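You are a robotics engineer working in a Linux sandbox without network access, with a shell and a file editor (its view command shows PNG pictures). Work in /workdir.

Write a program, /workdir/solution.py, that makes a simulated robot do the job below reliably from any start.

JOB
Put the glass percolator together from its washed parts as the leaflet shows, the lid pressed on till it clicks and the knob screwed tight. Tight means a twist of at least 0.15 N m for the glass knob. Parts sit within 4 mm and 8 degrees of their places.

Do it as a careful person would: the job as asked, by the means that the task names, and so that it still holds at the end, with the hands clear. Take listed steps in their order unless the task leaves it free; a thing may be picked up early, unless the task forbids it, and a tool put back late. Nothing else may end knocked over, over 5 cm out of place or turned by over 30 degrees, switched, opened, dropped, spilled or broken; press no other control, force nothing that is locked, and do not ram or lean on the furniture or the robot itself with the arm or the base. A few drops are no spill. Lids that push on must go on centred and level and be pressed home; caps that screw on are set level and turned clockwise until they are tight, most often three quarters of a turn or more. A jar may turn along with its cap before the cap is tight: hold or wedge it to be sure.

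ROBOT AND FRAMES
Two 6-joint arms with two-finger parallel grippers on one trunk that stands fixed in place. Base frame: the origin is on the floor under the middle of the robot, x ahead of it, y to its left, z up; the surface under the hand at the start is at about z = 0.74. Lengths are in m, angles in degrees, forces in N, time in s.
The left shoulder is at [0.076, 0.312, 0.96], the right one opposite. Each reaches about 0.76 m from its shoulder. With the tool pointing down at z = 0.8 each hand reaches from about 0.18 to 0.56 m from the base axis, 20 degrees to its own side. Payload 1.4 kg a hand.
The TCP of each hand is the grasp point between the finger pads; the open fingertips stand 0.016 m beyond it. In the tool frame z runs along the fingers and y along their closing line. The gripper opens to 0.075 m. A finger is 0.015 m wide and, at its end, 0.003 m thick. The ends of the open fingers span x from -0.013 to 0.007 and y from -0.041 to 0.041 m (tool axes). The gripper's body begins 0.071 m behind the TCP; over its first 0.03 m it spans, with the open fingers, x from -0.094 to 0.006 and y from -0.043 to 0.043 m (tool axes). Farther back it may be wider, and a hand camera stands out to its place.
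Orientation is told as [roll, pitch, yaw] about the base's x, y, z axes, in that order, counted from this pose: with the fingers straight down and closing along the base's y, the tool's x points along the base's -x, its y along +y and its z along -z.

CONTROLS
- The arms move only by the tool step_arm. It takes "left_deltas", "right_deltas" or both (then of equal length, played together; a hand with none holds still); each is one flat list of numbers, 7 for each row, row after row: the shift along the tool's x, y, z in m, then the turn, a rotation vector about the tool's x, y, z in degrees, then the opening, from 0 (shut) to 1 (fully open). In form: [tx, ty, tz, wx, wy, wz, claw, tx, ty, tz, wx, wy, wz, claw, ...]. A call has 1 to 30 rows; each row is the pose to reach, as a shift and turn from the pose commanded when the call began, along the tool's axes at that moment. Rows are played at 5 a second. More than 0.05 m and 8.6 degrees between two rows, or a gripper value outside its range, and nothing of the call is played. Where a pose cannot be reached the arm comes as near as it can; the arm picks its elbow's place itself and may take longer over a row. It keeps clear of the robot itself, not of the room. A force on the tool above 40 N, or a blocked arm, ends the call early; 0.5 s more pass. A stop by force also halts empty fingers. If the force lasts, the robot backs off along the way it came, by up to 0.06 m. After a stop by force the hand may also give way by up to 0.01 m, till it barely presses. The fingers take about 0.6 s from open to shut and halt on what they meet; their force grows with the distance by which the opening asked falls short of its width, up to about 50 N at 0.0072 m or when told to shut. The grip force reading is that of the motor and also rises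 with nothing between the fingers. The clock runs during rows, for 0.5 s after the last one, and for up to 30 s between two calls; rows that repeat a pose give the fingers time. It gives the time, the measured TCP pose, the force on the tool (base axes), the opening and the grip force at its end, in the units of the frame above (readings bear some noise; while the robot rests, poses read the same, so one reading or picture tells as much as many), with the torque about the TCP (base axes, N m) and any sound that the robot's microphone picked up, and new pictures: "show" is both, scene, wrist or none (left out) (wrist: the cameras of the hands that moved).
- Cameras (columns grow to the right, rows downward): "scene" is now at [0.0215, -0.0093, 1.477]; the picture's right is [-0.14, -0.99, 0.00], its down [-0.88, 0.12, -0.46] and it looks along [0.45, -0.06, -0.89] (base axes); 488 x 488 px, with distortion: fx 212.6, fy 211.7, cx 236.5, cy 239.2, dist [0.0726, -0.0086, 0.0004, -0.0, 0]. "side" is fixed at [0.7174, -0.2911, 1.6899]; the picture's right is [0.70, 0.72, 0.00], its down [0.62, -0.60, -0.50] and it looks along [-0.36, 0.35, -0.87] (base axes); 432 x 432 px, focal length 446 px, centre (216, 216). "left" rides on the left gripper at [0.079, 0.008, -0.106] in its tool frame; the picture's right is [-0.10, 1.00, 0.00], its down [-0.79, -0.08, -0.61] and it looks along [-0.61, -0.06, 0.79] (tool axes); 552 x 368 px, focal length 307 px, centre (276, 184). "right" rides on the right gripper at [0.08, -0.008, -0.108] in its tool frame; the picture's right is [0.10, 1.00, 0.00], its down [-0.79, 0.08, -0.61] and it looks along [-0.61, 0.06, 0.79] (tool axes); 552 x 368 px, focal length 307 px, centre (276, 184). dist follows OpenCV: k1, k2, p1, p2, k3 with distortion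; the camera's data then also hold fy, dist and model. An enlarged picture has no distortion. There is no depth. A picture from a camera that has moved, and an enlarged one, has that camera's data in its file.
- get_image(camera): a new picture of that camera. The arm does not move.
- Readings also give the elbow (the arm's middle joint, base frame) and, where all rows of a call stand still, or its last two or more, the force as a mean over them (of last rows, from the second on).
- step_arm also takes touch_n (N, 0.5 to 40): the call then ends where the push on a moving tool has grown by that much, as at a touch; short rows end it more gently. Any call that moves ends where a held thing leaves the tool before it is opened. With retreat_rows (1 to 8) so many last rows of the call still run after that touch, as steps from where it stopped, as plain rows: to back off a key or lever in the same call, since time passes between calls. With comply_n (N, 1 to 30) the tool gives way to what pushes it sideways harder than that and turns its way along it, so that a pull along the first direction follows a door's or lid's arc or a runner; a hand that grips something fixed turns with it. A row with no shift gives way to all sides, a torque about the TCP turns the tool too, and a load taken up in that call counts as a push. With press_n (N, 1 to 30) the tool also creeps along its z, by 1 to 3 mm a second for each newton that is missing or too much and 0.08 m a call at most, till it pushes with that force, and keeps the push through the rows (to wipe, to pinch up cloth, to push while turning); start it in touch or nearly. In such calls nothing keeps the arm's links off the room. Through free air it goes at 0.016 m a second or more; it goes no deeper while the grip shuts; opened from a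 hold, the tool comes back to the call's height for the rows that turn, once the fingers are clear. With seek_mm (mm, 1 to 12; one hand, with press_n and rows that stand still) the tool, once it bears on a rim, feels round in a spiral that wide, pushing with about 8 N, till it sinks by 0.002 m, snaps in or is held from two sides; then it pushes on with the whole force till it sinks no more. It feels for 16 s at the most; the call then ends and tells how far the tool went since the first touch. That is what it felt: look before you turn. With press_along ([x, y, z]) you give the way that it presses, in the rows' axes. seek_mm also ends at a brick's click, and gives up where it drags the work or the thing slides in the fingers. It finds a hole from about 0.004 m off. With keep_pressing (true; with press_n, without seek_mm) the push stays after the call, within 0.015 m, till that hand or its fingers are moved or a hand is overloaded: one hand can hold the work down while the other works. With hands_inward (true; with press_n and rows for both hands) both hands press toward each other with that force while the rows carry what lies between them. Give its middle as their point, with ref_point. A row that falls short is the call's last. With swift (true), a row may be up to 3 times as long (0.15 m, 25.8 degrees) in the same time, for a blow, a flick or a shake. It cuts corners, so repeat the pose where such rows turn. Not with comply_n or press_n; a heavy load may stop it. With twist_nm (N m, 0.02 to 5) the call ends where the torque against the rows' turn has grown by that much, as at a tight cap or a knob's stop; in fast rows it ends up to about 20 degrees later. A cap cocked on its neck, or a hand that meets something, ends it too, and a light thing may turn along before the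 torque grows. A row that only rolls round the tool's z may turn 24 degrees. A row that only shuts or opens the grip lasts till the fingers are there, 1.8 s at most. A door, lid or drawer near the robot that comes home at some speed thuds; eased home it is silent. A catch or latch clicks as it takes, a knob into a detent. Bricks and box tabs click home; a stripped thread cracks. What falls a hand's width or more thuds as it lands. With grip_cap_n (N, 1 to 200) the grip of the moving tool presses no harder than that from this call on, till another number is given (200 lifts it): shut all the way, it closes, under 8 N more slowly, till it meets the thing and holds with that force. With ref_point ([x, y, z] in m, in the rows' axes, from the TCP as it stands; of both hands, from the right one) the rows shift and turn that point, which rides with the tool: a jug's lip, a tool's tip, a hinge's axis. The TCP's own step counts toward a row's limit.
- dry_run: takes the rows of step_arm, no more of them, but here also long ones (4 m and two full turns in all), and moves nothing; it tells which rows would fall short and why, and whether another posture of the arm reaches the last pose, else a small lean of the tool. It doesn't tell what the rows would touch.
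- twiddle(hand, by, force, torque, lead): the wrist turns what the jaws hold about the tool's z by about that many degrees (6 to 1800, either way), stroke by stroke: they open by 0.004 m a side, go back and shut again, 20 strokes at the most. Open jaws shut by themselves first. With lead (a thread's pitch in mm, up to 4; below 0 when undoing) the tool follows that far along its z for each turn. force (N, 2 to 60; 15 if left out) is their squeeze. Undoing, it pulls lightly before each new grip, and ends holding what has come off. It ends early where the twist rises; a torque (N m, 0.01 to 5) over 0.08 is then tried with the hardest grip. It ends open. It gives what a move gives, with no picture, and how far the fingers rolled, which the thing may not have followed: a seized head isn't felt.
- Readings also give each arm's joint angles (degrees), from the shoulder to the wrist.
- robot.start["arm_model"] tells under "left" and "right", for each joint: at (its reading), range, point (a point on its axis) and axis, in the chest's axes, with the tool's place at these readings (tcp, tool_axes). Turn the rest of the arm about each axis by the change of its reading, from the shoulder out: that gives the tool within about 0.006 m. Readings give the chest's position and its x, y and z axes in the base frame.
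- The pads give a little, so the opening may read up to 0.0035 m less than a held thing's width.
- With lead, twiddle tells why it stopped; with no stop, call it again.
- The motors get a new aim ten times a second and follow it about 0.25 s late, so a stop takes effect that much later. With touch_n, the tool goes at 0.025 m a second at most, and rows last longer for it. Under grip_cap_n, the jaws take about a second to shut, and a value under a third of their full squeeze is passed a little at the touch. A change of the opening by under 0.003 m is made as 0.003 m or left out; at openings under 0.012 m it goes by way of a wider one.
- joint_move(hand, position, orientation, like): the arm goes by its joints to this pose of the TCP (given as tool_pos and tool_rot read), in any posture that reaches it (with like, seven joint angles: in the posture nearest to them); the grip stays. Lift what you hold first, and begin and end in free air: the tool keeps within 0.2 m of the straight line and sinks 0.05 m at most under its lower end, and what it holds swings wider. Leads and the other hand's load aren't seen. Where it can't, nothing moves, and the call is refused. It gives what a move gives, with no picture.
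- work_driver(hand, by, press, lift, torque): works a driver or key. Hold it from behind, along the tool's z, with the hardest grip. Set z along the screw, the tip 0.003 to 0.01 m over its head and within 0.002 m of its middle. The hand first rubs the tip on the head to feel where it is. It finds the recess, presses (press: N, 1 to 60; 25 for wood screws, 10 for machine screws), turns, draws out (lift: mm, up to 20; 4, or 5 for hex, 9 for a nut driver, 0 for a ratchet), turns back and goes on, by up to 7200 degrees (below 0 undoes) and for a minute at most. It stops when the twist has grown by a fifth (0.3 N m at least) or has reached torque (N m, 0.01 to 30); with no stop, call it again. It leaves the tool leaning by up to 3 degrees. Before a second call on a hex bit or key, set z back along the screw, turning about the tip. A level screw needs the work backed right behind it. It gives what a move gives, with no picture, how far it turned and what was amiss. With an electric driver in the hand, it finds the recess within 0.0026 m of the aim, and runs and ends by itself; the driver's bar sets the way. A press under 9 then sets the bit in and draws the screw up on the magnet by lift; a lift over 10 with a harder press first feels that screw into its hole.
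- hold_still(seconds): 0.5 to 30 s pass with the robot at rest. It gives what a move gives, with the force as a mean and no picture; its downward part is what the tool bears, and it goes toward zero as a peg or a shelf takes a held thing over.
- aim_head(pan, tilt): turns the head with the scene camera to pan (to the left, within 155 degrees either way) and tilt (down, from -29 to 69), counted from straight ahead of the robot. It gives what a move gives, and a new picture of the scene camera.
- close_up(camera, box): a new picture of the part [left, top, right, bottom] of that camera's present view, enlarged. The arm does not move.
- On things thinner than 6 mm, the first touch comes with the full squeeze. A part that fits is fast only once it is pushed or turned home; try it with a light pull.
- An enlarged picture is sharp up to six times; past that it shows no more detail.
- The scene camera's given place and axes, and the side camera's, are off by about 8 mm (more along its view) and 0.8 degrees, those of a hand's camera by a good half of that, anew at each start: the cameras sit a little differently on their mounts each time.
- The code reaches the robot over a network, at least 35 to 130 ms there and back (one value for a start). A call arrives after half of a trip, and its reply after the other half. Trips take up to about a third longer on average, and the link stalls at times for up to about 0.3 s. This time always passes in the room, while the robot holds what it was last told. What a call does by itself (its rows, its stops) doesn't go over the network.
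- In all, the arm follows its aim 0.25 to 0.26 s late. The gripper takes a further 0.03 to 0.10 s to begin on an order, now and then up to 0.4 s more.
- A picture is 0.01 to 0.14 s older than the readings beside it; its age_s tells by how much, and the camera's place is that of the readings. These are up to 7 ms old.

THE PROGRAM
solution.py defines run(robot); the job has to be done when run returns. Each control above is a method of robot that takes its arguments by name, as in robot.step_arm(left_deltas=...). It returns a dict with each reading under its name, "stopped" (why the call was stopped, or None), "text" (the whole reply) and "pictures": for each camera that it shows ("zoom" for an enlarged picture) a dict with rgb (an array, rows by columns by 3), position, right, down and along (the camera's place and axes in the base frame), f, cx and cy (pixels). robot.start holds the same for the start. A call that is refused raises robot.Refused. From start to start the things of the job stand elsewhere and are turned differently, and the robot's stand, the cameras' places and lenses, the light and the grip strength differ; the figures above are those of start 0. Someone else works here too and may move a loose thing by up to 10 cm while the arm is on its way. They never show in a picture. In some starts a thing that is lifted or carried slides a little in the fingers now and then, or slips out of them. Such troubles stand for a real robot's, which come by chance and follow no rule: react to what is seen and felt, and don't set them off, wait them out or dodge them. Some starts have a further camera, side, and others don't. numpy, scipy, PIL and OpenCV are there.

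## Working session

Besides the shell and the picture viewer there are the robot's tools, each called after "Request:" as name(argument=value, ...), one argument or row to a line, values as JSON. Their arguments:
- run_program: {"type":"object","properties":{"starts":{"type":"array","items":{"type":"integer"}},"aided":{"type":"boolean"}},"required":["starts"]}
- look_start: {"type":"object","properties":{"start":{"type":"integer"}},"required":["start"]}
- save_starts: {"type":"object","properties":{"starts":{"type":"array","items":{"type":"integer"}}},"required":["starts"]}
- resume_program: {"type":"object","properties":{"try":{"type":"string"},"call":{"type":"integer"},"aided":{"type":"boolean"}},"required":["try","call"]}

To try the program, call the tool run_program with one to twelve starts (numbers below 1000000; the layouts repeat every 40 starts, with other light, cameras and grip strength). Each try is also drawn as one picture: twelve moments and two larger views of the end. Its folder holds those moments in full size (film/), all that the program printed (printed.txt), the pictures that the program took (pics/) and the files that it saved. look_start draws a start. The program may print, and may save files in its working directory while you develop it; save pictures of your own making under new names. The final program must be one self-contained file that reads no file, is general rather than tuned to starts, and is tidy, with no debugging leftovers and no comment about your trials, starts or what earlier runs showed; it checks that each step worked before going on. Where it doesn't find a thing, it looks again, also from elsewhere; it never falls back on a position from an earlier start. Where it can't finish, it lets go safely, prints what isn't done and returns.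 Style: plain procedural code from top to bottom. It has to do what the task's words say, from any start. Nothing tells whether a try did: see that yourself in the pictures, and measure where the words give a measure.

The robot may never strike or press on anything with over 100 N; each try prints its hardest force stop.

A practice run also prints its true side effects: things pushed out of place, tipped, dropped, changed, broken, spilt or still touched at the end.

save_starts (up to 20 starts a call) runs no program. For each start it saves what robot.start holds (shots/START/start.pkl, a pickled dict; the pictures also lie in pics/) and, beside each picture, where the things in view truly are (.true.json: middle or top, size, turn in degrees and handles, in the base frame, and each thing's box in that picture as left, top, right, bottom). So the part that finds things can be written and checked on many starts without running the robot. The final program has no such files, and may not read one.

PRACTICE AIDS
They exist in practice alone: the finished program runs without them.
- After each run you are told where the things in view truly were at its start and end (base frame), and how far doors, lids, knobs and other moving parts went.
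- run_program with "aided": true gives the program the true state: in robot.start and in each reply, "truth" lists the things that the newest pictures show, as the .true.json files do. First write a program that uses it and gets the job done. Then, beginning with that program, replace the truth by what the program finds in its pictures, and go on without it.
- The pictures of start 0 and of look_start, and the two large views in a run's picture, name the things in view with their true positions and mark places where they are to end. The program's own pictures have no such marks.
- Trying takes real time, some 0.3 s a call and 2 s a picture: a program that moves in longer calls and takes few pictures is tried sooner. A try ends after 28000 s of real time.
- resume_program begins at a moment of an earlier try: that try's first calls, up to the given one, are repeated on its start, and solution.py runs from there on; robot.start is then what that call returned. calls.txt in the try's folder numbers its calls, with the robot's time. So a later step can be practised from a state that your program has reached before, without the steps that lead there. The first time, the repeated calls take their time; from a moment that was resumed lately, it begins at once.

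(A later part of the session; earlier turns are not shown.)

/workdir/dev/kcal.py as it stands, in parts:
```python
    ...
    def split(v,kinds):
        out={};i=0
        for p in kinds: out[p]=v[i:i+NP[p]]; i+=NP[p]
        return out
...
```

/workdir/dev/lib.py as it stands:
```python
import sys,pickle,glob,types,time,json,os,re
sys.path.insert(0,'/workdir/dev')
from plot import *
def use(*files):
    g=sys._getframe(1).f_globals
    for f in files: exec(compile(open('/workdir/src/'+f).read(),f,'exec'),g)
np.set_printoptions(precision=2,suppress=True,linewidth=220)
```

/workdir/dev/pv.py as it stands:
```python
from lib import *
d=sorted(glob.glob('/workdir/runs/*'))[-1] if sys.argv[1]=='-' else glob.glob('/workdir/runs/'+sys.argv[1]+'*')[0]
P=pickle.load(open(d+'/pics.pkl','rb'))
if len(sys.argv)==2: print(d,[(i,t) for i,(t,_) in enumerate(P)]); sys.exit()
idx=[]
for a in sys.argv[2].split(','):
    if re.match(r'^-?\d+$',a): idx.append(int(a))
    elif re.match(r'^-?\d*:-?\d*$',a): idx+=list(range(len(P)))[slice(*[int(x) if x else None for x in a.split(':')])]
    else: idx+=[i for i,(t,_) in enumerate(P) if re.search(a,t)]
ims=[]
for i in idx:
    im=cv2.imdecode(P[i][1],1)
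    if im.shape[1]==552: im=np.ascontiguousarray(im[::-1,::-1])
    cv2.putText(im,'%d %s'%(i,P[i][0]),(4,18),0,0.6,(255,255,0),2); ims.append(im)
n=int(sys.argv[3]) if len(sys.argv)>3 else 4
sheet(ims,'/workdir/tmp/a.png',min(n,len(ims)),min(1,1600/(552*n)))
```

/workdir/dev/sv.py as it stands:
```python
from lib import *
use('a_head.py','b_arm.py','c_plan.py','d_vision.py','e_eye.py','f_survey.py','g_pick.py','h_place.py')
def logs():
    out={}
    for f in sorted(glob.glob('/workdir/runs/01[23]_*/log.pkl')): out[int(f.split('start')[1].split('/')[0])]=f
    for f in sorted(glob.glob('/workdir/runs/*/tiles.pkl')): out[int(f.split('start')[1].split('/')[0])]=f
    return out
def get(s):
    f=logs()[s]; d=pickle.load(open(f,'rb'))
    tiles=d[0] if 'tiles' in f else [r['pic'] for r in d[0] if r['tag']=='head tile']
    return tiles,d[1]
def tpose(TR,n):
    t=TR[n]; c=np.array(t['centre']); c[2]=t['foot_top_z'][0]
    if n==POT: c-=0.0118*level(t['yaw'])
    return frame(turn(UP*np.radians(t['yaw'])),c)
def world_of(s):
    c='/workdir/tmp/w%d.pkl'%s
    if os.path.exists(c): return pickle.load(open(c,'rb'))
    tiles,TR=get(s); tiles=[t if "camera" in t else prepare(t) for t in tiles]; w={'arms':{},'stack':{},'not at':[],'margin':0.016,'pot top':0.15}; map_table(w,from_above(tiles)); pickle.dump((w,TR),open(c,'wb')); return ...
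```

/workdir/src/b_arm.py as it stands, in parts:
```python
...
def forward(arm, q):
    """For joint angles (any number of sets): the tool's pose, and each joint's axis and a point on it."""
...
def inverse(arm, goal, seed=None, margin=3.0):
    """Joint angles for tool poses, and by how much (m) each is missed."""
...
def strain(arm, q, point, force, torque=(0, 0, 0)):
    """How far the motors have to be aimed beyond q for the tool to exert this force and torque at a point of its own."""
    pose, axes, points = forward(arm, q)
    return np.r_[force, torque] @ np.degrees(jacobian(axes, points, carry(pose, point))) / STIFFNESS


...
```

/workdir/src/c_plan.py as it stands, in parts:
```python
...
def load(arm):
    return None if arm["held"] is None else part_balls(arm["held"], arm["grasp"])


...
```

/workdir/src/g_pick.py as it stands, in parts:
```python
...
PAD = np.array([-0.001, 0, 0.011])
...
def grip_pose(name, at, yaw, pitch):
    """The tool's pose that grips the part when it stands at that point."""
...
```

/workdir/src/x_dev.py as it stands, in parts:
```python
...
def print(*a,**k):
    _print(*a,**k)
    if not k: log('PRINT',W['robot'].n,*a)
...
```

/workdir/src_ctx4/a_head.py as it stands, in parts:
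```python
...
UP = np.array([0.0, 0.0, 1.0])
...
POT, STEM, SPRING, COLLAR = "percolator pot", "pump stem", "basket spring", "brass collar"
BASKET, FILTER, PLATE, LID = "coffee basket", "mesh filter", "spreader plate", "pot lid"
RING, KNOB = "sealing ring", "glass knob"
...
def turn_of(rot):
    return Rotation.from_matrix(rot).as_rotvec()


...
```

```bash
cd /workdir; sed -n '/route knob/,$p' runs/034_start0/log.txt | grep -v "survey\| line \|   look" | cut -c1-175 | head -70; python3 dev/pv.py 034_start15 'lid 0.3[3]|lid 0.25|lid 0.58|trouble glass' 4
```

```text
  512 route knob cost=0.64 left=0.0 yaw=-75.35 pitch=-22.0 goal=0.0
  535 picked knob grasp=[ 3.75 -0.25 21.65] open=37.0 pitch=-22.41 roll=1.12 true-pot [-106.45 -379.15] z 45 tilt 0 | bel [-113.27 -378.28   44.09] F [-0. -0. -1.] yaws [110.0
  563 entered knob ok=1.0 true-pot [ 0.55 -0.15] z 153 tilt 0 | bel [  0.23  -0.45 151.95] F [-1. -1. -2.] yaws [-134.0, -97.0, 166.0]
  564 lowered knob  true-pot [ 0.55 -0.15] z 153 tilt 0 | bel [  0.23  -0.45 151.95] F [-1. -1. -2.] yaws [-134.0, -97.0, 166.0]
  567 released knob  true-pot [ 1.55 -0.15] z 153 tilt 0 F [ 1.  1. -1.] yaws [-134.0, -97.0, 166.0]
  568 stroke knob left=0.0 pitch=-10.0 first=100.85 last=-19.15
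  589 twist knob by=12.0 torque=0.09 extra=0.02 force=16.0 true-pot [1.6  0.05] z 152 tilt 0 F [-3. -2. 14.] yaws [107.0, -97.0, 165.0]
  608 twist knob by=12.0 torque=0.08 extra=0.01 force=16.0 true-pot [1.6  0.05] z 151 tilt 0 F [-1. -0. 16.] yaws [-10.0, -97.0, 165.0]
  629 twist knob by=12.0 torque=0.09 extra=0.02 force=16.0 true-pot [1.6  0.05] z 151 tilt 0 F [-2. -1. 14.] yaws [-129.0, -97.0, 165.0]
  648 twist knob by=12.0 torque=0.09 extra=0.02 force=16.0 true-pot [1.6  0.05] z 150 tilt 0 F [-2. -2. 14.] yaws [112.0, -97.0, 165.0]
  667 twist knob by=12.0 torque=0.08 extra=0.0 force=16.0 true-pot [1.6  0.05] z 149 tilt 0 F [-2. -2. 14.] yaws [-5.0, -97.0, 165.0]
  693 twist knob by=12.0 torque=0.08 extra=0.01 force=16.0 true-pot [1.6  0.05] z 149 tilt 0 F [ 1.  1. 16.] yaws [-122.0, -97.0, 165.0]
  714 twist knob by=12.0 torque=0.03 extra=-0.04 force=16.0 true-pot [1.6  0.05] z 148 tilt 0 F [-0. -0. 16.] yaws [119.0, -98.0, 165.0]
  733 twist knob by=12.0 torque=0.06 extra=-0.01 force=16.0 true-pot [1.6  0.05] z 147 tilt 0 F [-1. -1. 15.] yaws [1.0, -98.0, 165.0]
  754 twist knob by=12.0 torque=0.02 extra=-0.05 force=16.0 true-pot [0.6  0.05] z 147 tilt 0 F [-2. -1. 13.] yaws [-117.0, -98.0, 165.0]
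  768 twist knob by=96.0 torque=0.18 extra=0.11 force=16.0 true-pot [1.6  0.05] z 147 tilt 0 F [-2. -4. 14.] yaws [-152.0, -98.0, 165.0]
  !! 770 stopped in row 4 (right hand): the arm was blocked; the commanded pose is now the measured one []
PRINT 770 glass knob: the right arm stopped: stopped in row 4 (right hand): the arm was blocked; the commanded pose is now the measured one
  771 trouble knob  true-pot [1.6  0.05] z 147 tilt 0 F [-2.  1.  3.] yaws [-155.0, -99.0, 165.0]
  785 stroke knob left=0.0 pitch=-10.0 first=100.83 last=-19.17
  808 twist knob by=120.0 torque=0.3 extra=0.23 force=16.0 true-pot [ 0.78 -0.35] z 147 tilt 0 F [-0.  1. 16.] yaws [-164.0, -104.0, 162.0]
  !! 809 stopped in row 5 (right hand): the arm was blocked; the commanded pose is now the measured one []
PRINT 809 glass knob: the right arm stopped: stopped in row 5 (right hand): the arm was blocked; the commanded pose is now the measured one
  810 trouble knob  true-pot [ 0.78 -0.35] z 147 tilt 0 F [-1.  1.  3.] yaws [-164.0, -104.0, 162.0]
  824 stroke knob left=0.0 pitch=-10.0 first=100.72 last=-19.28
  842 twist knob by=120.0 torque=0.31 extra=0.24 force=16.0 true-pot [ 1.22 -1.2 ] z 147 tilt 0 F [ 2.  3. 18.] yaws [-173.0, -113.0, 156.0]
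  !! 844 stopped in row 3 (right hand): the arm was blocked; the commanded pose is now the measured one []
PRINT 844 glass knob: the right arm stopped: stopped in row 3 (right hand): the arm was blocked; the commanded pose is now the measured one
  845 trouble knob  true-pot [ 1.22 -1.2 ] z 147 tilt 0 F [-0. -0.  3.] yaws [-174.0, -113.0, 156.0]
  859 stroke knob left=0.0 pitch=-10.0 first=100.62 last=-19.38
  875 twist knob by=120.0 torque=0.3 extra=0.23 force=16.0 true-pot [ 0.78 -1.1 ] z 147 tilt 0 F [ 2.  2. 19.] yaws [177.0, -122.0, 150.0]
  !! 877 stopped in row 4 (right hand): the arm was blocked; the commanded pose is now the measured one []
PRINT 877 glass knob: the right arm stopped: stopped in row 4 (right hand): the arm was blocked; the commanded pose is now the measured one
  878 trouble knob  true-pot [ 1.78 -1.1 ] z 147 tilt 0 F [-1.  0.  4.] yaws [175.0, -124.0, 150.0]
  892 stroke knob left=0.0 pitch=-10.0 first=100.37 last=-19.63
  MOVED 934 percolator pot [0.391, 0.021, 0.806] [0.395, 0.021, 0.806] 150.0 142.0 0
  934 twist knob by=120.0 torque=0.29 extra=0.22 force=16.0 true-pot [ 0.7  -0.74] z 147 tilt 0 F [ 2.  3. 17.] yaws [166.0, -133.0, 142.0]
  937 twist knob by=108.0 torque=0.26 extra=0.19 force=33.0 true-pot [ 0.7  -0.74] z 147 tilt 0 F [ 0.  1. 34.] yaws [163.0, -136.0, 142.0]
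  939 twist knob by=102.0 torque=0.26 extra=0.19 force=33.0 true-pot [ 0.7  -0.74] z 147 tilt 0 F [-0.  1. 33.] yaws [160.0, -139.0, 142.0]
  !! 940 stopped in row 1 (right hand): the arm was blocked; the commanded pose is now the measured one []
PRINT 940 glass knob: the right arm stopped: stopped in row 1 (right hand): the arm was blocked; the commanded pose is now the measured one
  941 trouble knob  true-pot [ 0.7  -0.74] z 147 tilt 0 F [-1.  1.  4.] yaws [160.0, -139.0, 142.0]
  955 stroke knob left=0.0 pitch=-10.0 first=100.03 last=-19.97
  MOVED 977 percolator pot [0.395, 0.021, 0.806] [0.399, 0.02, 0.806] 142.0 134.0 0
  977 twist knob by=120.0 torque=0.33 extra=0.26 force=16.0 true-pot [ 0.8  -0.51] z 147 tilt 0 F [ 2.  2. 18.] yaws [149.0, -149.0, 134.0]
  980 twist knob by=108.0 torque=0.23 extra=0.16 force=33.0 true-pot [ 0.8  -0.51] z 147 tilt 0 F [-1.  1. 32.] yaws [147.0, -151.0, 134.0]
  !! 981 stopped in row 3 (right hand): the arm was blocked; the commanded pose is now the measured one []
PRINT 981 glass knob: the right arm stopped: stopped in row 3 (right hand): the arm was blocked; the commanded pose is now the measured one
  982 trouble knob  true-pot [ 0.8  -0.51] z 147 tilt 0 F [-0.  1.  3.] yaws [146.0, -152.0, 134.0]
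  996 stroke knob left=0.0 pitch=-10.0 first=99.7 last=-20.3
  MOVED 1038 percolator pot [0.399, 0.02, 0.806] [0.403, 0.018, 0.806] 134.0 126.0 0
  1038 twist knob by=120.0 torque=0.28 extra=0.21 force=16.0 true-pot [ 1.06 -0.45] z 147 tilt 0 F [ 2.  3. 17.] yaws [136.0, -162.0, 126.0]
  1041 twist knob by=108.0 torque=0.32 extra=0.25 force=33.0 true-pot [ 1.06 -0.45] z 147 tilt 0 F [ 0.  2. 33.] yaws [133.0, -165.0, 126.0]
  1043 twist knob by=102.0 torque=0.33 extra=0.26 force=33.0 true-pot [ 1.06 -0.45] z 147 tilt 0 F [ 0.  3. 33.] yaws [129.0, -168.0, 126.0]
  1045 twist knob by=96.0 torque=0.28 extra=0.21 force=33.0 true-pot [ 1.06 -0.45] z 147 tilt 0 F [ 0.  3. 32.] yaws [126.0, -171.0, 126.0]
   stacked glass knob s0.71 top [  0.24  -0.06 174.09] z 146.1 tilt [-0.18 -0.31]
  1051 tight knob  true-pot [ 1.06 -0.45] z 147 tilt 0 F [-1. -0. -0.] yaws [126.0, -172.0, 126.0]
PRINT 1054 DONE 1879s [('stem', 4, 0), ('spring', 62, 0), ('collar', 80, 0), ('basket', 89, 0), ('filter', 91, 0), ('plate', 125, 0), ('lid', 125, 0), ('ring', 143, 0), ('knob
left err [-0.01  0.23 -0.02  0.77 -1.71  6.29  0.09 -0.71 21.56  2.02 -3.65] kick [0.59 1.53 1.   1.19 1.15 0.92 0.52 1.6  1.   1.42 1.15 0.92]
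right err [ 0.12  0.46 -0.11 -0.36  1.8  -1.01 -0.17 -0.65 11.72 -1.32 -1.35] kick [0.44 2.9  1.   1.62 1.15 0.92 1.14 1.36 1.   1.4  1.15 0.92]
```

View /workdir/tmp/a.png

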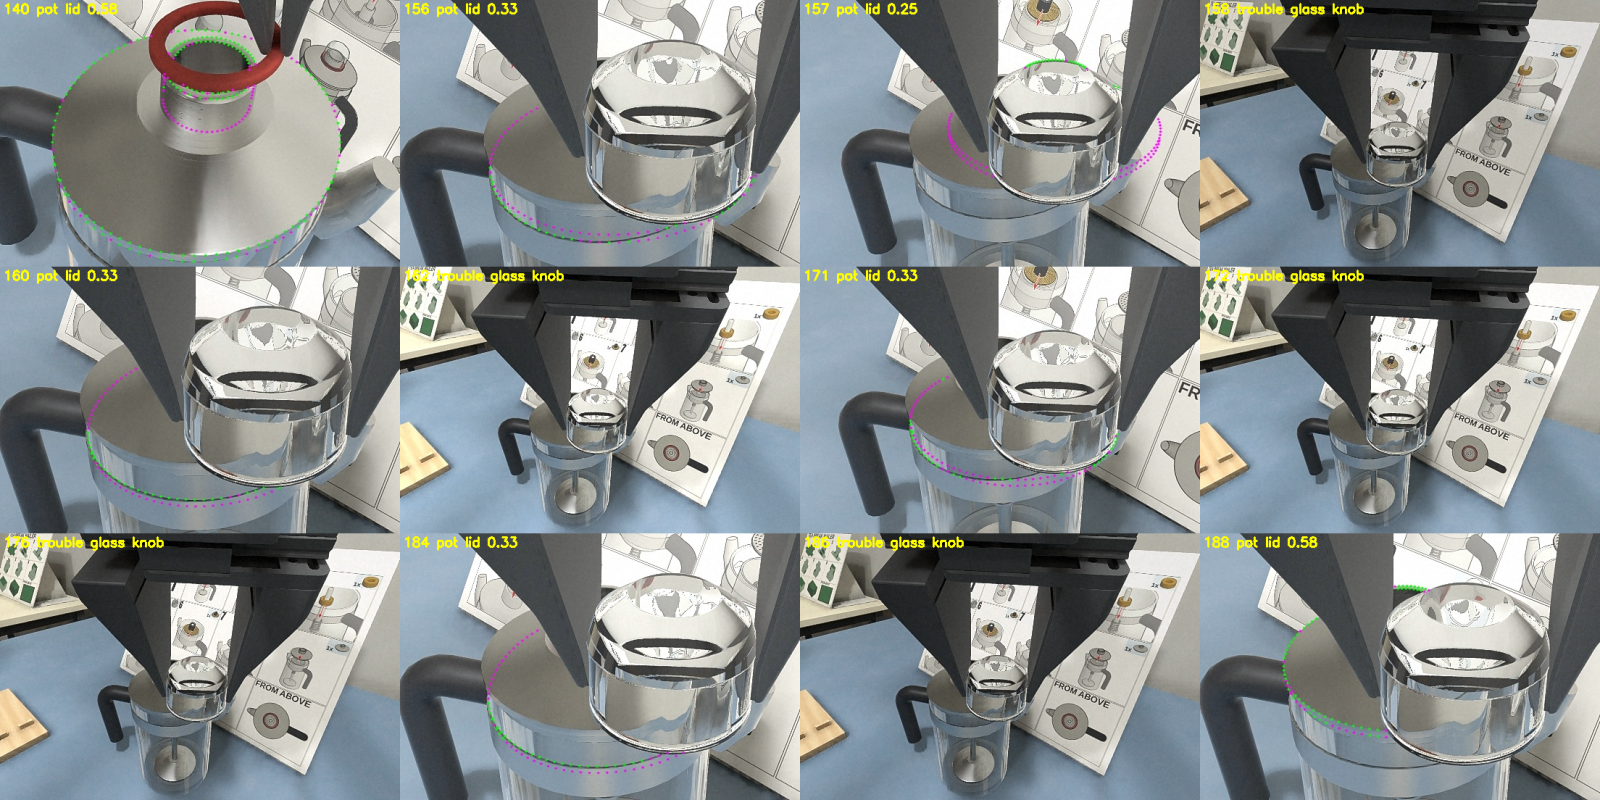

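```bash
cd /workdir/dev; cat > t1.py <<'EOF'
from sv import *
use('i_knob.py')
for run,st,hand,name,yaws,pitch,z in (('034_start0',512,'right',KNOB,(100,76),-10,0.1515),('034_start12',414,'right',LID,(14,),-22,0.125),('034_start15',411,'right',KNOB,(90,30,-29),-16,0.15),('034_start8',None,'right',KNOB,(80,20,-40),-10,0.15)):
    f=sorted(glob.glob('/workdir/runs/%s/state_*.pkl'%run),key=lambda s:int(s.split('_')[-1][:-4]))[-1]
    w=pickle.load(open(f,'rb'))[0]; arm=w['arms'][hand]
    for yaw in yaws:
        g=grip_pose(name,w['parts'][POT][:3,3]+UP*z,yaw,pitch); q=inverse(arm,g)[0]
        for F in (26,30,33):
            s=strain(arm,q,PAD,-F*UP); p=forward(arm,q+s)[0]
            print(run,yaw,F,'strain',s.round(1),'shift %.1f'%(1000*np.linalg.norm((p-g)[:3,3])),'turn %.1f'%np.degrees(np.linalg.norm(turn_of(p[:3,:3]@g[:3,:3].T))))
EOF
python3 t1.py; cd ..; grep -h "stroke\|force=33" runs/034_start8/log.txt runs/034_start15/log.txt | cut -c1-170
```

```text
034_start0 100 26 strain [ 0.1  8.3  4.7  0.1 -1.4  0. ] shift 87.3 turn 13.2
034_start0 100 30 strain [ 0.1  9.6  5.4  0.2 -1.7  0. ] shift 100.4 turn 15.2
034_start0 100 33 strain [ 0.1 10.5  6.   0.2 -1.8  0. ] shift 110.1 turn 16.7
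034_start0 76 26 strain [ 0.1  8.3  4.7  0.2 -0.9  0. ] shift 87.0 turn 13.2
034_start0 76 30 strain [ 0.1  9.6  5.4  0.2 -1.1  0. ] shift 100.1 turn 15.2
034_start0 76 33 strain [ 0.1 10.5  6.   0.2 -1.2  0. ] shift 109.8 turn 16.8
034_start12 14 26 strain [ 0.1  8.4  5.7  8.1 -0.2  0. ] shift 115.5 turn 22.1
034_start12 14 30 strain [ 0.1  9.6  6.5  9.3 -0.3  0. ] shift 131.9 turn 25.5
034_start12 14 33 strain [ 0.1 10.6  7.2 10.2 -0.3  0. ] shift 144.0 turn 28.0
034_start15 90 26 strain [ 0.1  8.7  4.9  2.1  1.  -0. ] shift 96.8 turn 15.7
034_start15 90 30 strain [ 0.1 10.   5.7  2.4  1.1 -0. ] shift 111.1 turn 18.2
034_start15 90 33 strain [ 0.2 11.   6.2  2.7  1.2 -0. ] shift 121.8 turn 20.0
034_start15 30 26 strain [ 0.1  8.7  5.2  4.2 -0.  -0. ] shift 102.7 turn 18.1
034_start15 30 30 strain [ 0.1 10.   6.   4.8 -0.  -0. ] shift 117.7 turn 20.8
034_start15 30 33 strain [ 0.2 11.   6.6  5.3 -0.  -0. ] shift 128.7 turn 22.9
034_start15 -29 26 strain [ 0.1  8.7  4.9  2.1 -1.  -0. ] shift 96.8 turn 15.8
034_start15 -29 30 strain [ 0.1 10.   5.7  2.4 -1.1 -0. ] shift 111.1 turn 18.2
034_start15 -29 33 strain [ 0.2 11.   6.2  2.7 -1.2 -0. ] shift 121.8 turn 20.0
034_start8 80 26 strain [ 0.1  6.2  4.6  0.1 -1.5 -0. ] shift 62.2 turn 11.1
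034_start8 80 30 strain [ 0.1  7.2  5.3  0.1 -1.7 -0. ] shift 71.5 turn 12.8
034_start8 80 33 strain [ 0.1  7.9  5.9  0.1 -1.9 -0. ] shift 78.5 turn 14.0
034_start8 20 26 strain [ 0.1  6.2  4.6  0.2 -0.1 -0. ] shift 61.8 turn 11.1
034_start8 20 30 strain [ 0.1  7.2  5.3  0.2 -0.1 -0. ] shift 71.1 turn 12.8
034_start8 20 33 strain [ 0.1  7.9  5.9  0.3 -0.1 -0. ] shift 78.0 turn 14.0
034_start8 -40 26 strain [ 0.1  6.2  4.6  0.1  1.4 -0. ] shift 62.2 turn 11.1
034_start8 -40 30 strain [ 0.1  7.2  5.3  0.1  1.6 -0. ] shift 71.5 turn 12.8
034_start8 -40 33 strain [ 0.1  7.9  5.9  0.2  1.8 -0. ] shift 78.4 turn 14.0
  568 stroke knob left=0.0 pitch=-10.0 first=78.96 last=-41.04
  791 twist knob by=96.0 torque=0.27 extra=0.2 force=33.0 true-pot [ 0.06 -1.45] z 147 tilt 0 F [ 0. -0. 31.] yaws [158.0, 30.0, 126.0]
  793 twist knob by=90.0 torque=0.27 extra=0.2 force=33.0 true-pot [ 0.06 -1.45] z 147 tilt 0 F [-1. -1. 30.] yaws [154.0, 27.0, 126.0]
  795 twist knob by=84.0 torque=0.3 extra=0.23 force=33.0 true-pot [ 0.23 -1.33] z 147 tilt 0 F [-1.  0. 30.] yaws [150.0, 24.0, 125.0]
  570 stroke knob left=0.0 pitch=-16.0 first=90.41 last=-29.59
  808 twist knob by=96.0 torque=0.3 extra=0.23 force=33.0 true-pot [ 0.2  -0.22] z 147 tilt 0 F [ 1.  0. 30.] yaws [-119.0, 83.0, 114.0]
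  810 twist knob by=90.0 torque=0.33 extra=0.26 force=33.0 true-pot [ 0.2  -0.22] z 147 tilt 0 F [ 2.  0. 31.] yaws [-124.0, 80.0, 114.0]
  812 twist knob by=84.0 torque=0.31 extra=0.25 force=33.0 true-pot [ 0.2  -0.22] z 147 tilt 0 F [ 1. -1. 29.] yaws [-128.0, 77.0, 114.0]
```

```bash
cd /workdir; sed -n '/route collar/,/released collar/p' runs/034_start0/log.txt | grep -v "survey\| line " | cut -c1-175 | head -24; sed -n '/route spring/,/released spring/p' runs/034_start8/log.txt | grep -v "survey\| line " | cut -c1-175 | head -32; sed -n '/route stem/,/entered stem/p' runs/034_start15/log.txt | grep -v "survey\| line " | cut -c1-175 | head -12; python3 dev/pv.py 034_start0 'collar' 5
```

```text
  95 route collar cost=5.65 left=1.0 yaw=-5.43 pitch=28.0 goal=[ 0.37  0.45  0.74 25.79 28.  ]
   look brass collar s0.83 d [-3.74  5.77  2.33] tilt [ 4.99 -0.17]
   look brass collar s0.22 d [-0.76 -1.01  2.56] tilt [ 2.94 -1.02]
PRINT 99 brass collar: the brass collar is not under the hand
  100 trouble collar  true-pot [-224.45  277.85] z 0 tilt 0 F [-0. -1.  0.]
  hand view 116 [0.17 0.17 1.07]
  116 route collar cost=5.77 left=1.0 yaw=-5.75 pitch=28.0 goal=[ 0.37  0.45  0.74 25.79 28.  ]
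   look brass collar s0.84 d [-3.53  5.75  1.6 ] tilt [ 5.18 -0.62]
   look brass collar s0.32 d [-0.19 -0.56  1.86] tilt [ 0.59 -1.25]
   look brass collar s0.27 d [-0.12  0.32  0.38] tilt [ 0.07 -2.38]
PRINT 124 brass collar: the brass collar is not under the hand
  125 trouble collar  true-pot [-224.45  277.85] z 0 tilt 0 F [-2.  0.  1.]
  hand view 141 [0.17 0.17 1.07]
  141 route collar cost=5.82 left=1.0 yaw=-5.66 pitch=28.0 goal=[ 0.37  0.45  0.74 25.79 28.  ]
   look brass collar s0.87 d [-3.09  4.72  1.25] tilt [ 5.13 -0.1 ]
   look brass collar s0.31 d [-0.57 -0.02  1.43] tilt [ 0.39 -0.98]
PRINT 145 brass collar: the brass collar is not under the hand
  146 trouble collar  true-pot [-224.45  277.85] z 0 tilt 0 F [1. 0. 0.]
  hand view 162 [0.17 0.17 1.07]
  162 route collar cost=5.99 left=1.0 yaw=-5.73 pitch=28.0 goal=[ 0.37  0.45  0.74 25.79 28.  ]
   look brass collar s0.85 d [-2.4   4.57  1.34] tilt [ 5.56 -0.54]
   look brass collar s0.35 d [-0.38 -0.26  1.27] tilt [ 0.69 -0.47]
   look brass collar s0.30 d [ 0.33  0.62 -0.01] tilt [-0.43 -1.48]
PRINT 168 brass collar: the brass collar is not under the hand
  59 route spring cost=1.84 left=1.0 yaw=45.91 pitch=-34.0 goal=0.0
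   look basket spring s0.46 d [  3.23 -11.77  -4.67] tilt [-0.69 -0.82]
   look basket spring s0.48 d [-2.45 -1.07  0.54] tilt [-1.82 -0.55]
   look basket spring s0.47 d [ 0.69  0.71 -0.82] tilt [-0.9 -0.1]
   look basket spring s0.50 d [-0.08  0.05  0.17] tilt [-0.8  -0.14]
  76 picked spring grasp=[ 5.21  0.   21.05] open=12.8 pitch=-33.48 roll=0.47 true-pot [-66.26 486.3 ] z 45 tilt 0 | bel [-61.5  481.05  43.13] F [-0. -1. -0.]
PRINT 76 basket spring: the left hand has no room to look
  77 trouble spring  true-pot [-66.26 486.3 ] z 45 tilt 0 | bel [-61.5  481.05  43.13] F [-0. -1. -0.]
   look basket spring s0.61 d [ 0.11 -0.04 -1.14] tilt [-0.25 -0.6 ]
   look percolator pot s0.65 d [  5.09 -10.62   6.63] tilt [0.64 0.97]
   stacked pump stem s0.44 top [ -0.92   0.47 146.05] z 4.0 tilt [0.3  0.09]
   look basket spring s0.53 d [ 0.11 -0.25  1.71] tilt [-2.15  3.56]
   look percolator pot s0.58 d [-3.6  -2.55  2.13] tilt [0.05 0.11]
   look basket spring s0.58 d [-0.01  0.06 -1.44] tilt [-2.11  2.48]
   look percolator pot s0.63 d [ 0.34  0.84 -2.43] tilt [0.08 0.02]
   look basket spring s0.56 d [ 0.02 -0.08 -0.02] tilt [-1.81  2.56]
   look percolator pot s0.61 d [1.24 1.81 1.32] tilt [0.13 0.04]
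   look basket spring s0.59 d [0.02 0.02 0.03] tilt [-2.72  3.62]
   look percolator pot s0.61 d [-0.41  0.04 -2.99] tilt [ 0.35 -0.12]
   look basket spring s0.54 d [ 0.08 -0.14  0.21] tilt [-1.88  2.4 ]
   look percolator pot s0.63 d [ 0.54 -0.33  2.45] tilt [ 0.03 -0.06]
PRINT 121 basket spring: the left hand does not reach so far
  122 trouble spring  true-pot [-10.26  13.3 ] z 142 tilt 1 | bel [-10.46  12.46 142.77] F [ 2. -2. -1.]
  !! 124 stopped in row 30 (left hand): the held thing left the tool; the commanded pose is now the measured one ['heard: thud']
PRINT 124 basket spring: the left arm stopped: stopped in row 30 (left hand): the held thing left the tool; the commanded pose is now the measured one
  125 trouble spring  true-pot [ -1.26 296.3 ] z -2 tilt 90 | bel [-80.48 441.17 184.74] F [-1.  0. -2.]
  137 route spring cost=1.31 left=0.0 yaw=4.9 pitch=-28.0 goal=0.0
   look basket spring s0.15 d [ 23.09   1.48 -23.2 ] tilt [2.47 0.22]
  tipped basket spring s0.41 at [401.1  108.36 752.12] axis [ 0.64  0.77 -0.  ]
  141 route spring cost=4.87 left=0.0 yaw=50.09 pitch=-46.0 goal=[  0.37   0.     0.74 -30.94  36.  ]
   look basket spring s0.50 d [ 3.91  6.85 -4.48] tilt [36.38 44.23]
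   look basket spring s0.45 d [-2.67 -3.1   1.66] tilt [36.22 44.38]
  21 route stem cost=0.27 left=0.0 yaw=66.24 pitch=-22.0 goal=0.0
   look pump stem s0.72 d [-5.58 -2.59 -4.  ] tilt [0.43 0.71]
   look pump stem s0.24 d [-6.7  -8.23 12.46] tilt [-2.72 -3.93]
   look pump stem s0.21 d [-0.17 -0.9   0.23] tilt [-3.25 -4.52]
PRINT 38 pump stem: the pump stem is not in the fingers
  39 trouble stem  true-pot [-245.17  163.61] z 0 tilt 0 | bel [-223.8   153.76   69.7 ] F [2. 1. 0.]
  53 route stem cost=0.15 left=0.0 yaw=66.36 pitch=-22.0 goal=0.0
   look pump stem s0.75 d [-0.73  0.61 -0.73] tilt [ 0.15 -0.15]
   look pump stem s0.70 d [-0.58  2.12  0.99] tilt [-0.14  0.16]
   look pump stem s0.70 d [-0.61  1.04 -0.45] tilt [0.05 0.19]
   look pump stem s0.63 d [-0.32  0.4   0.19] tilt [0.22 0.53]
  68 picked stem grasp=[ 37.29   0.18 106.71] open=6.7 pitch=-22.26 roll=-0.03 true-pot [-224.17  164.61] z 55 tilt 0 | bel [-223.59  163.37   55.3 ] F [-1. -2. -2.]
```

View /workdir/tmp/a.png

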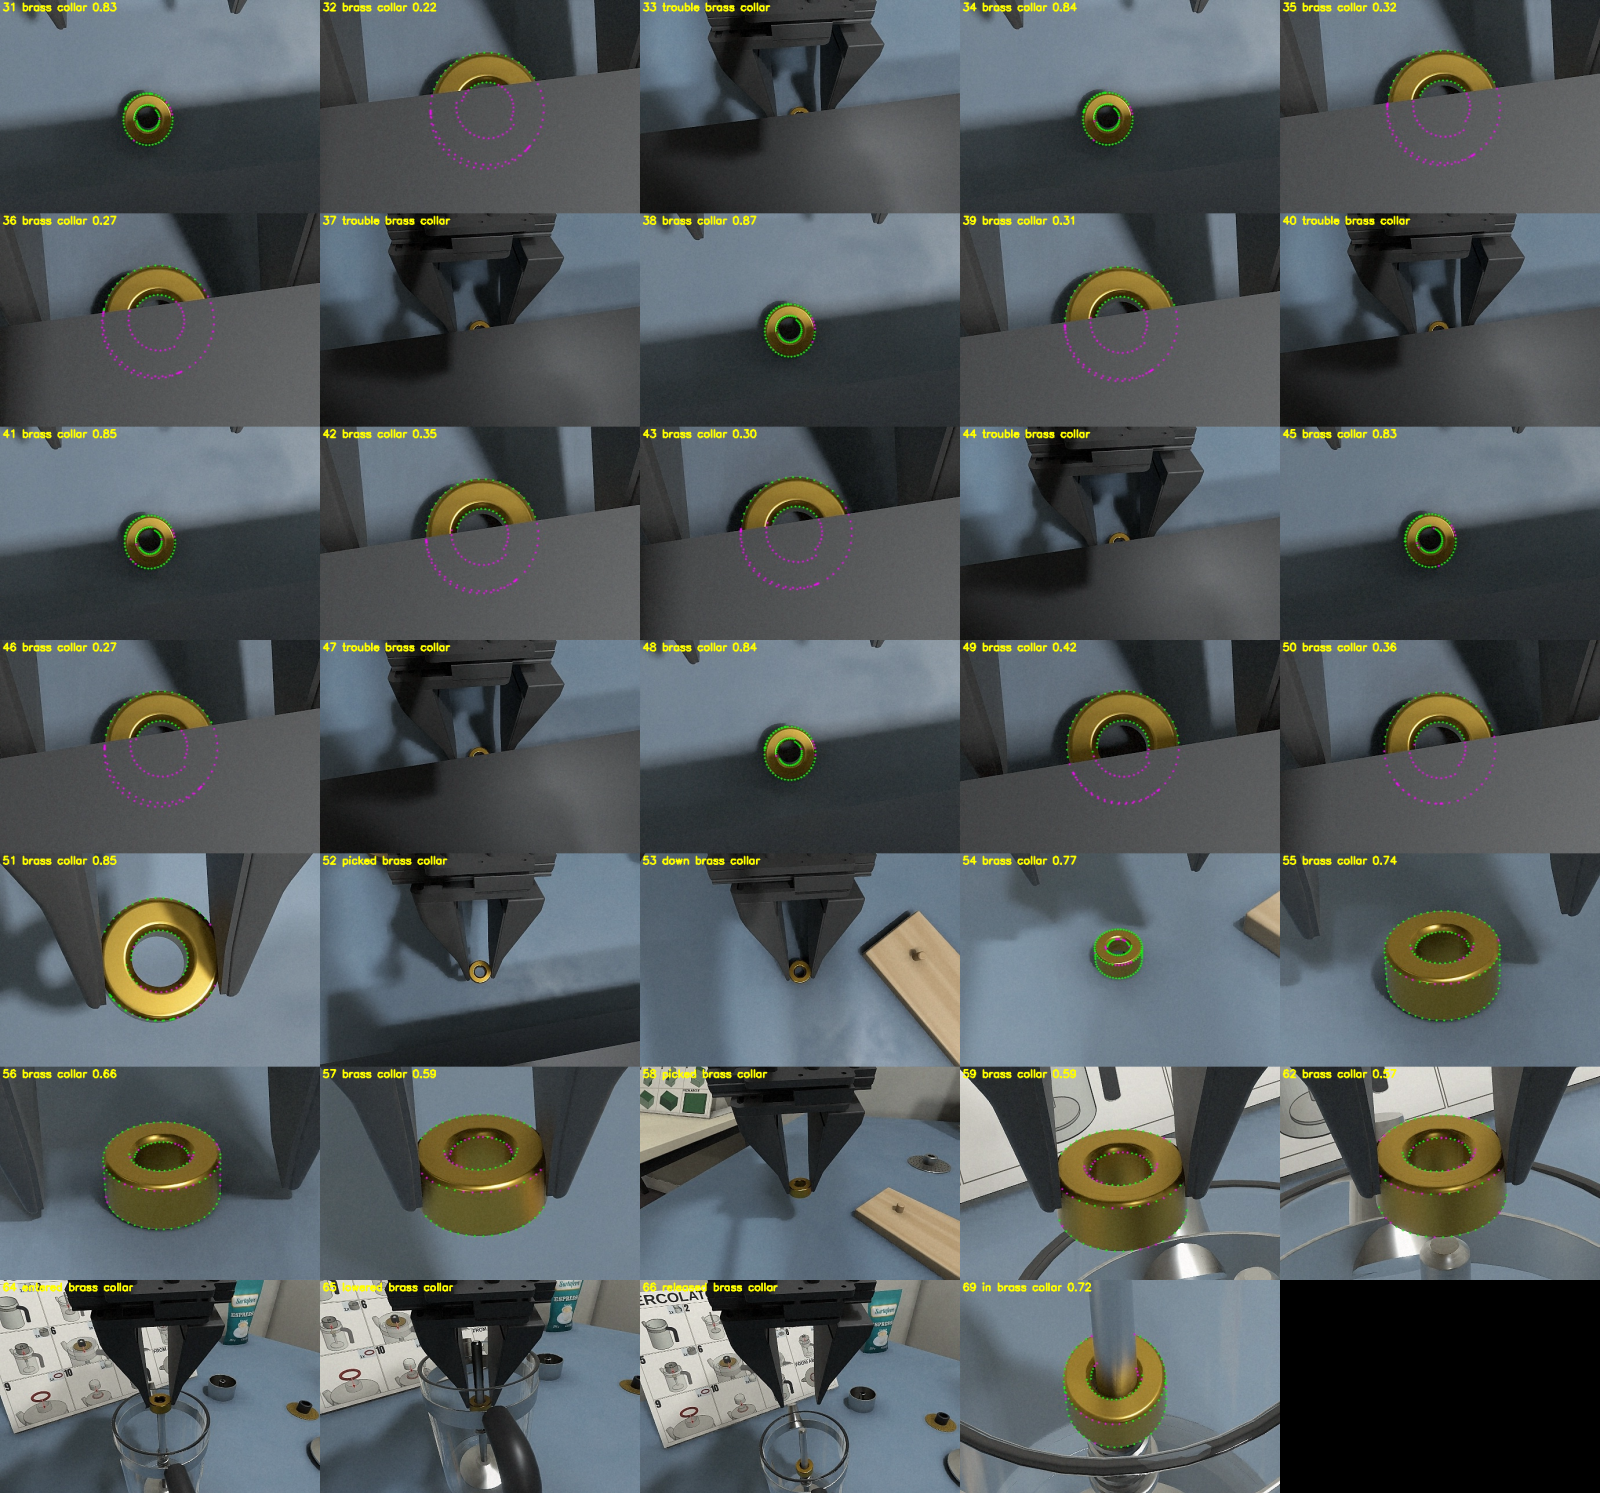

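```bash
cd /workdir; grep " line spring" runs/034_start8/log.txt | cut -c1-150 | head -8; python3 - <<'EOF'
import pickle,glob,numpy as np
w=pickle.load(open(glob.glob('/workdir/runs/034_start8/state_59.pkl')[0],'rb'))[0]; print(w['arms']['left']['limits'])
EOF
python3 dev/pv.py 034_start15 '0:4' 4
```

```text
  98 line spring step=[ 0.54 -0.11  0.28] miss=4.03 q=[53.84 64.63 24.62 56.41 88.69  1.1 ]
  102 line spring step=[ 0.12  1.82 -1.56] miss=6.71 q=[54.31 67.12 15.7  63.38 89.1   1.1 ]
  112 line spring step=[-0.25  0.89 -0.76] miss=3.26 q=[54.44 67.01 17.49 61.87 88.99  1.1 ]
  116 line spring step=[-0.01  1.43  0.27] miss=1.15 q=[54.23 67.11 16.79 61.18 88.99  1.1 ]
  120 line spring step=[-0.06  0.37 -1.98] miss=8.5 q=[54.3  67.08 18.57 62.47 89.1   1.1 ]
  184 line spring step=[-0.09  0.78 -0.05] miss=0.67 q=[ 18.06   4.46 116.53  28.25  91.32  -4.  ]
  187 line spring step=[-0.08  0.84 -0.06] miss=0.58 q=[ 17.99   4.46 116.53  28.24  91.3   -3.9 ]
[[-148.  -88.    2.  -88.    2. -118.]
 [ 173.  118.  175.   88.  178.  118.]]
```

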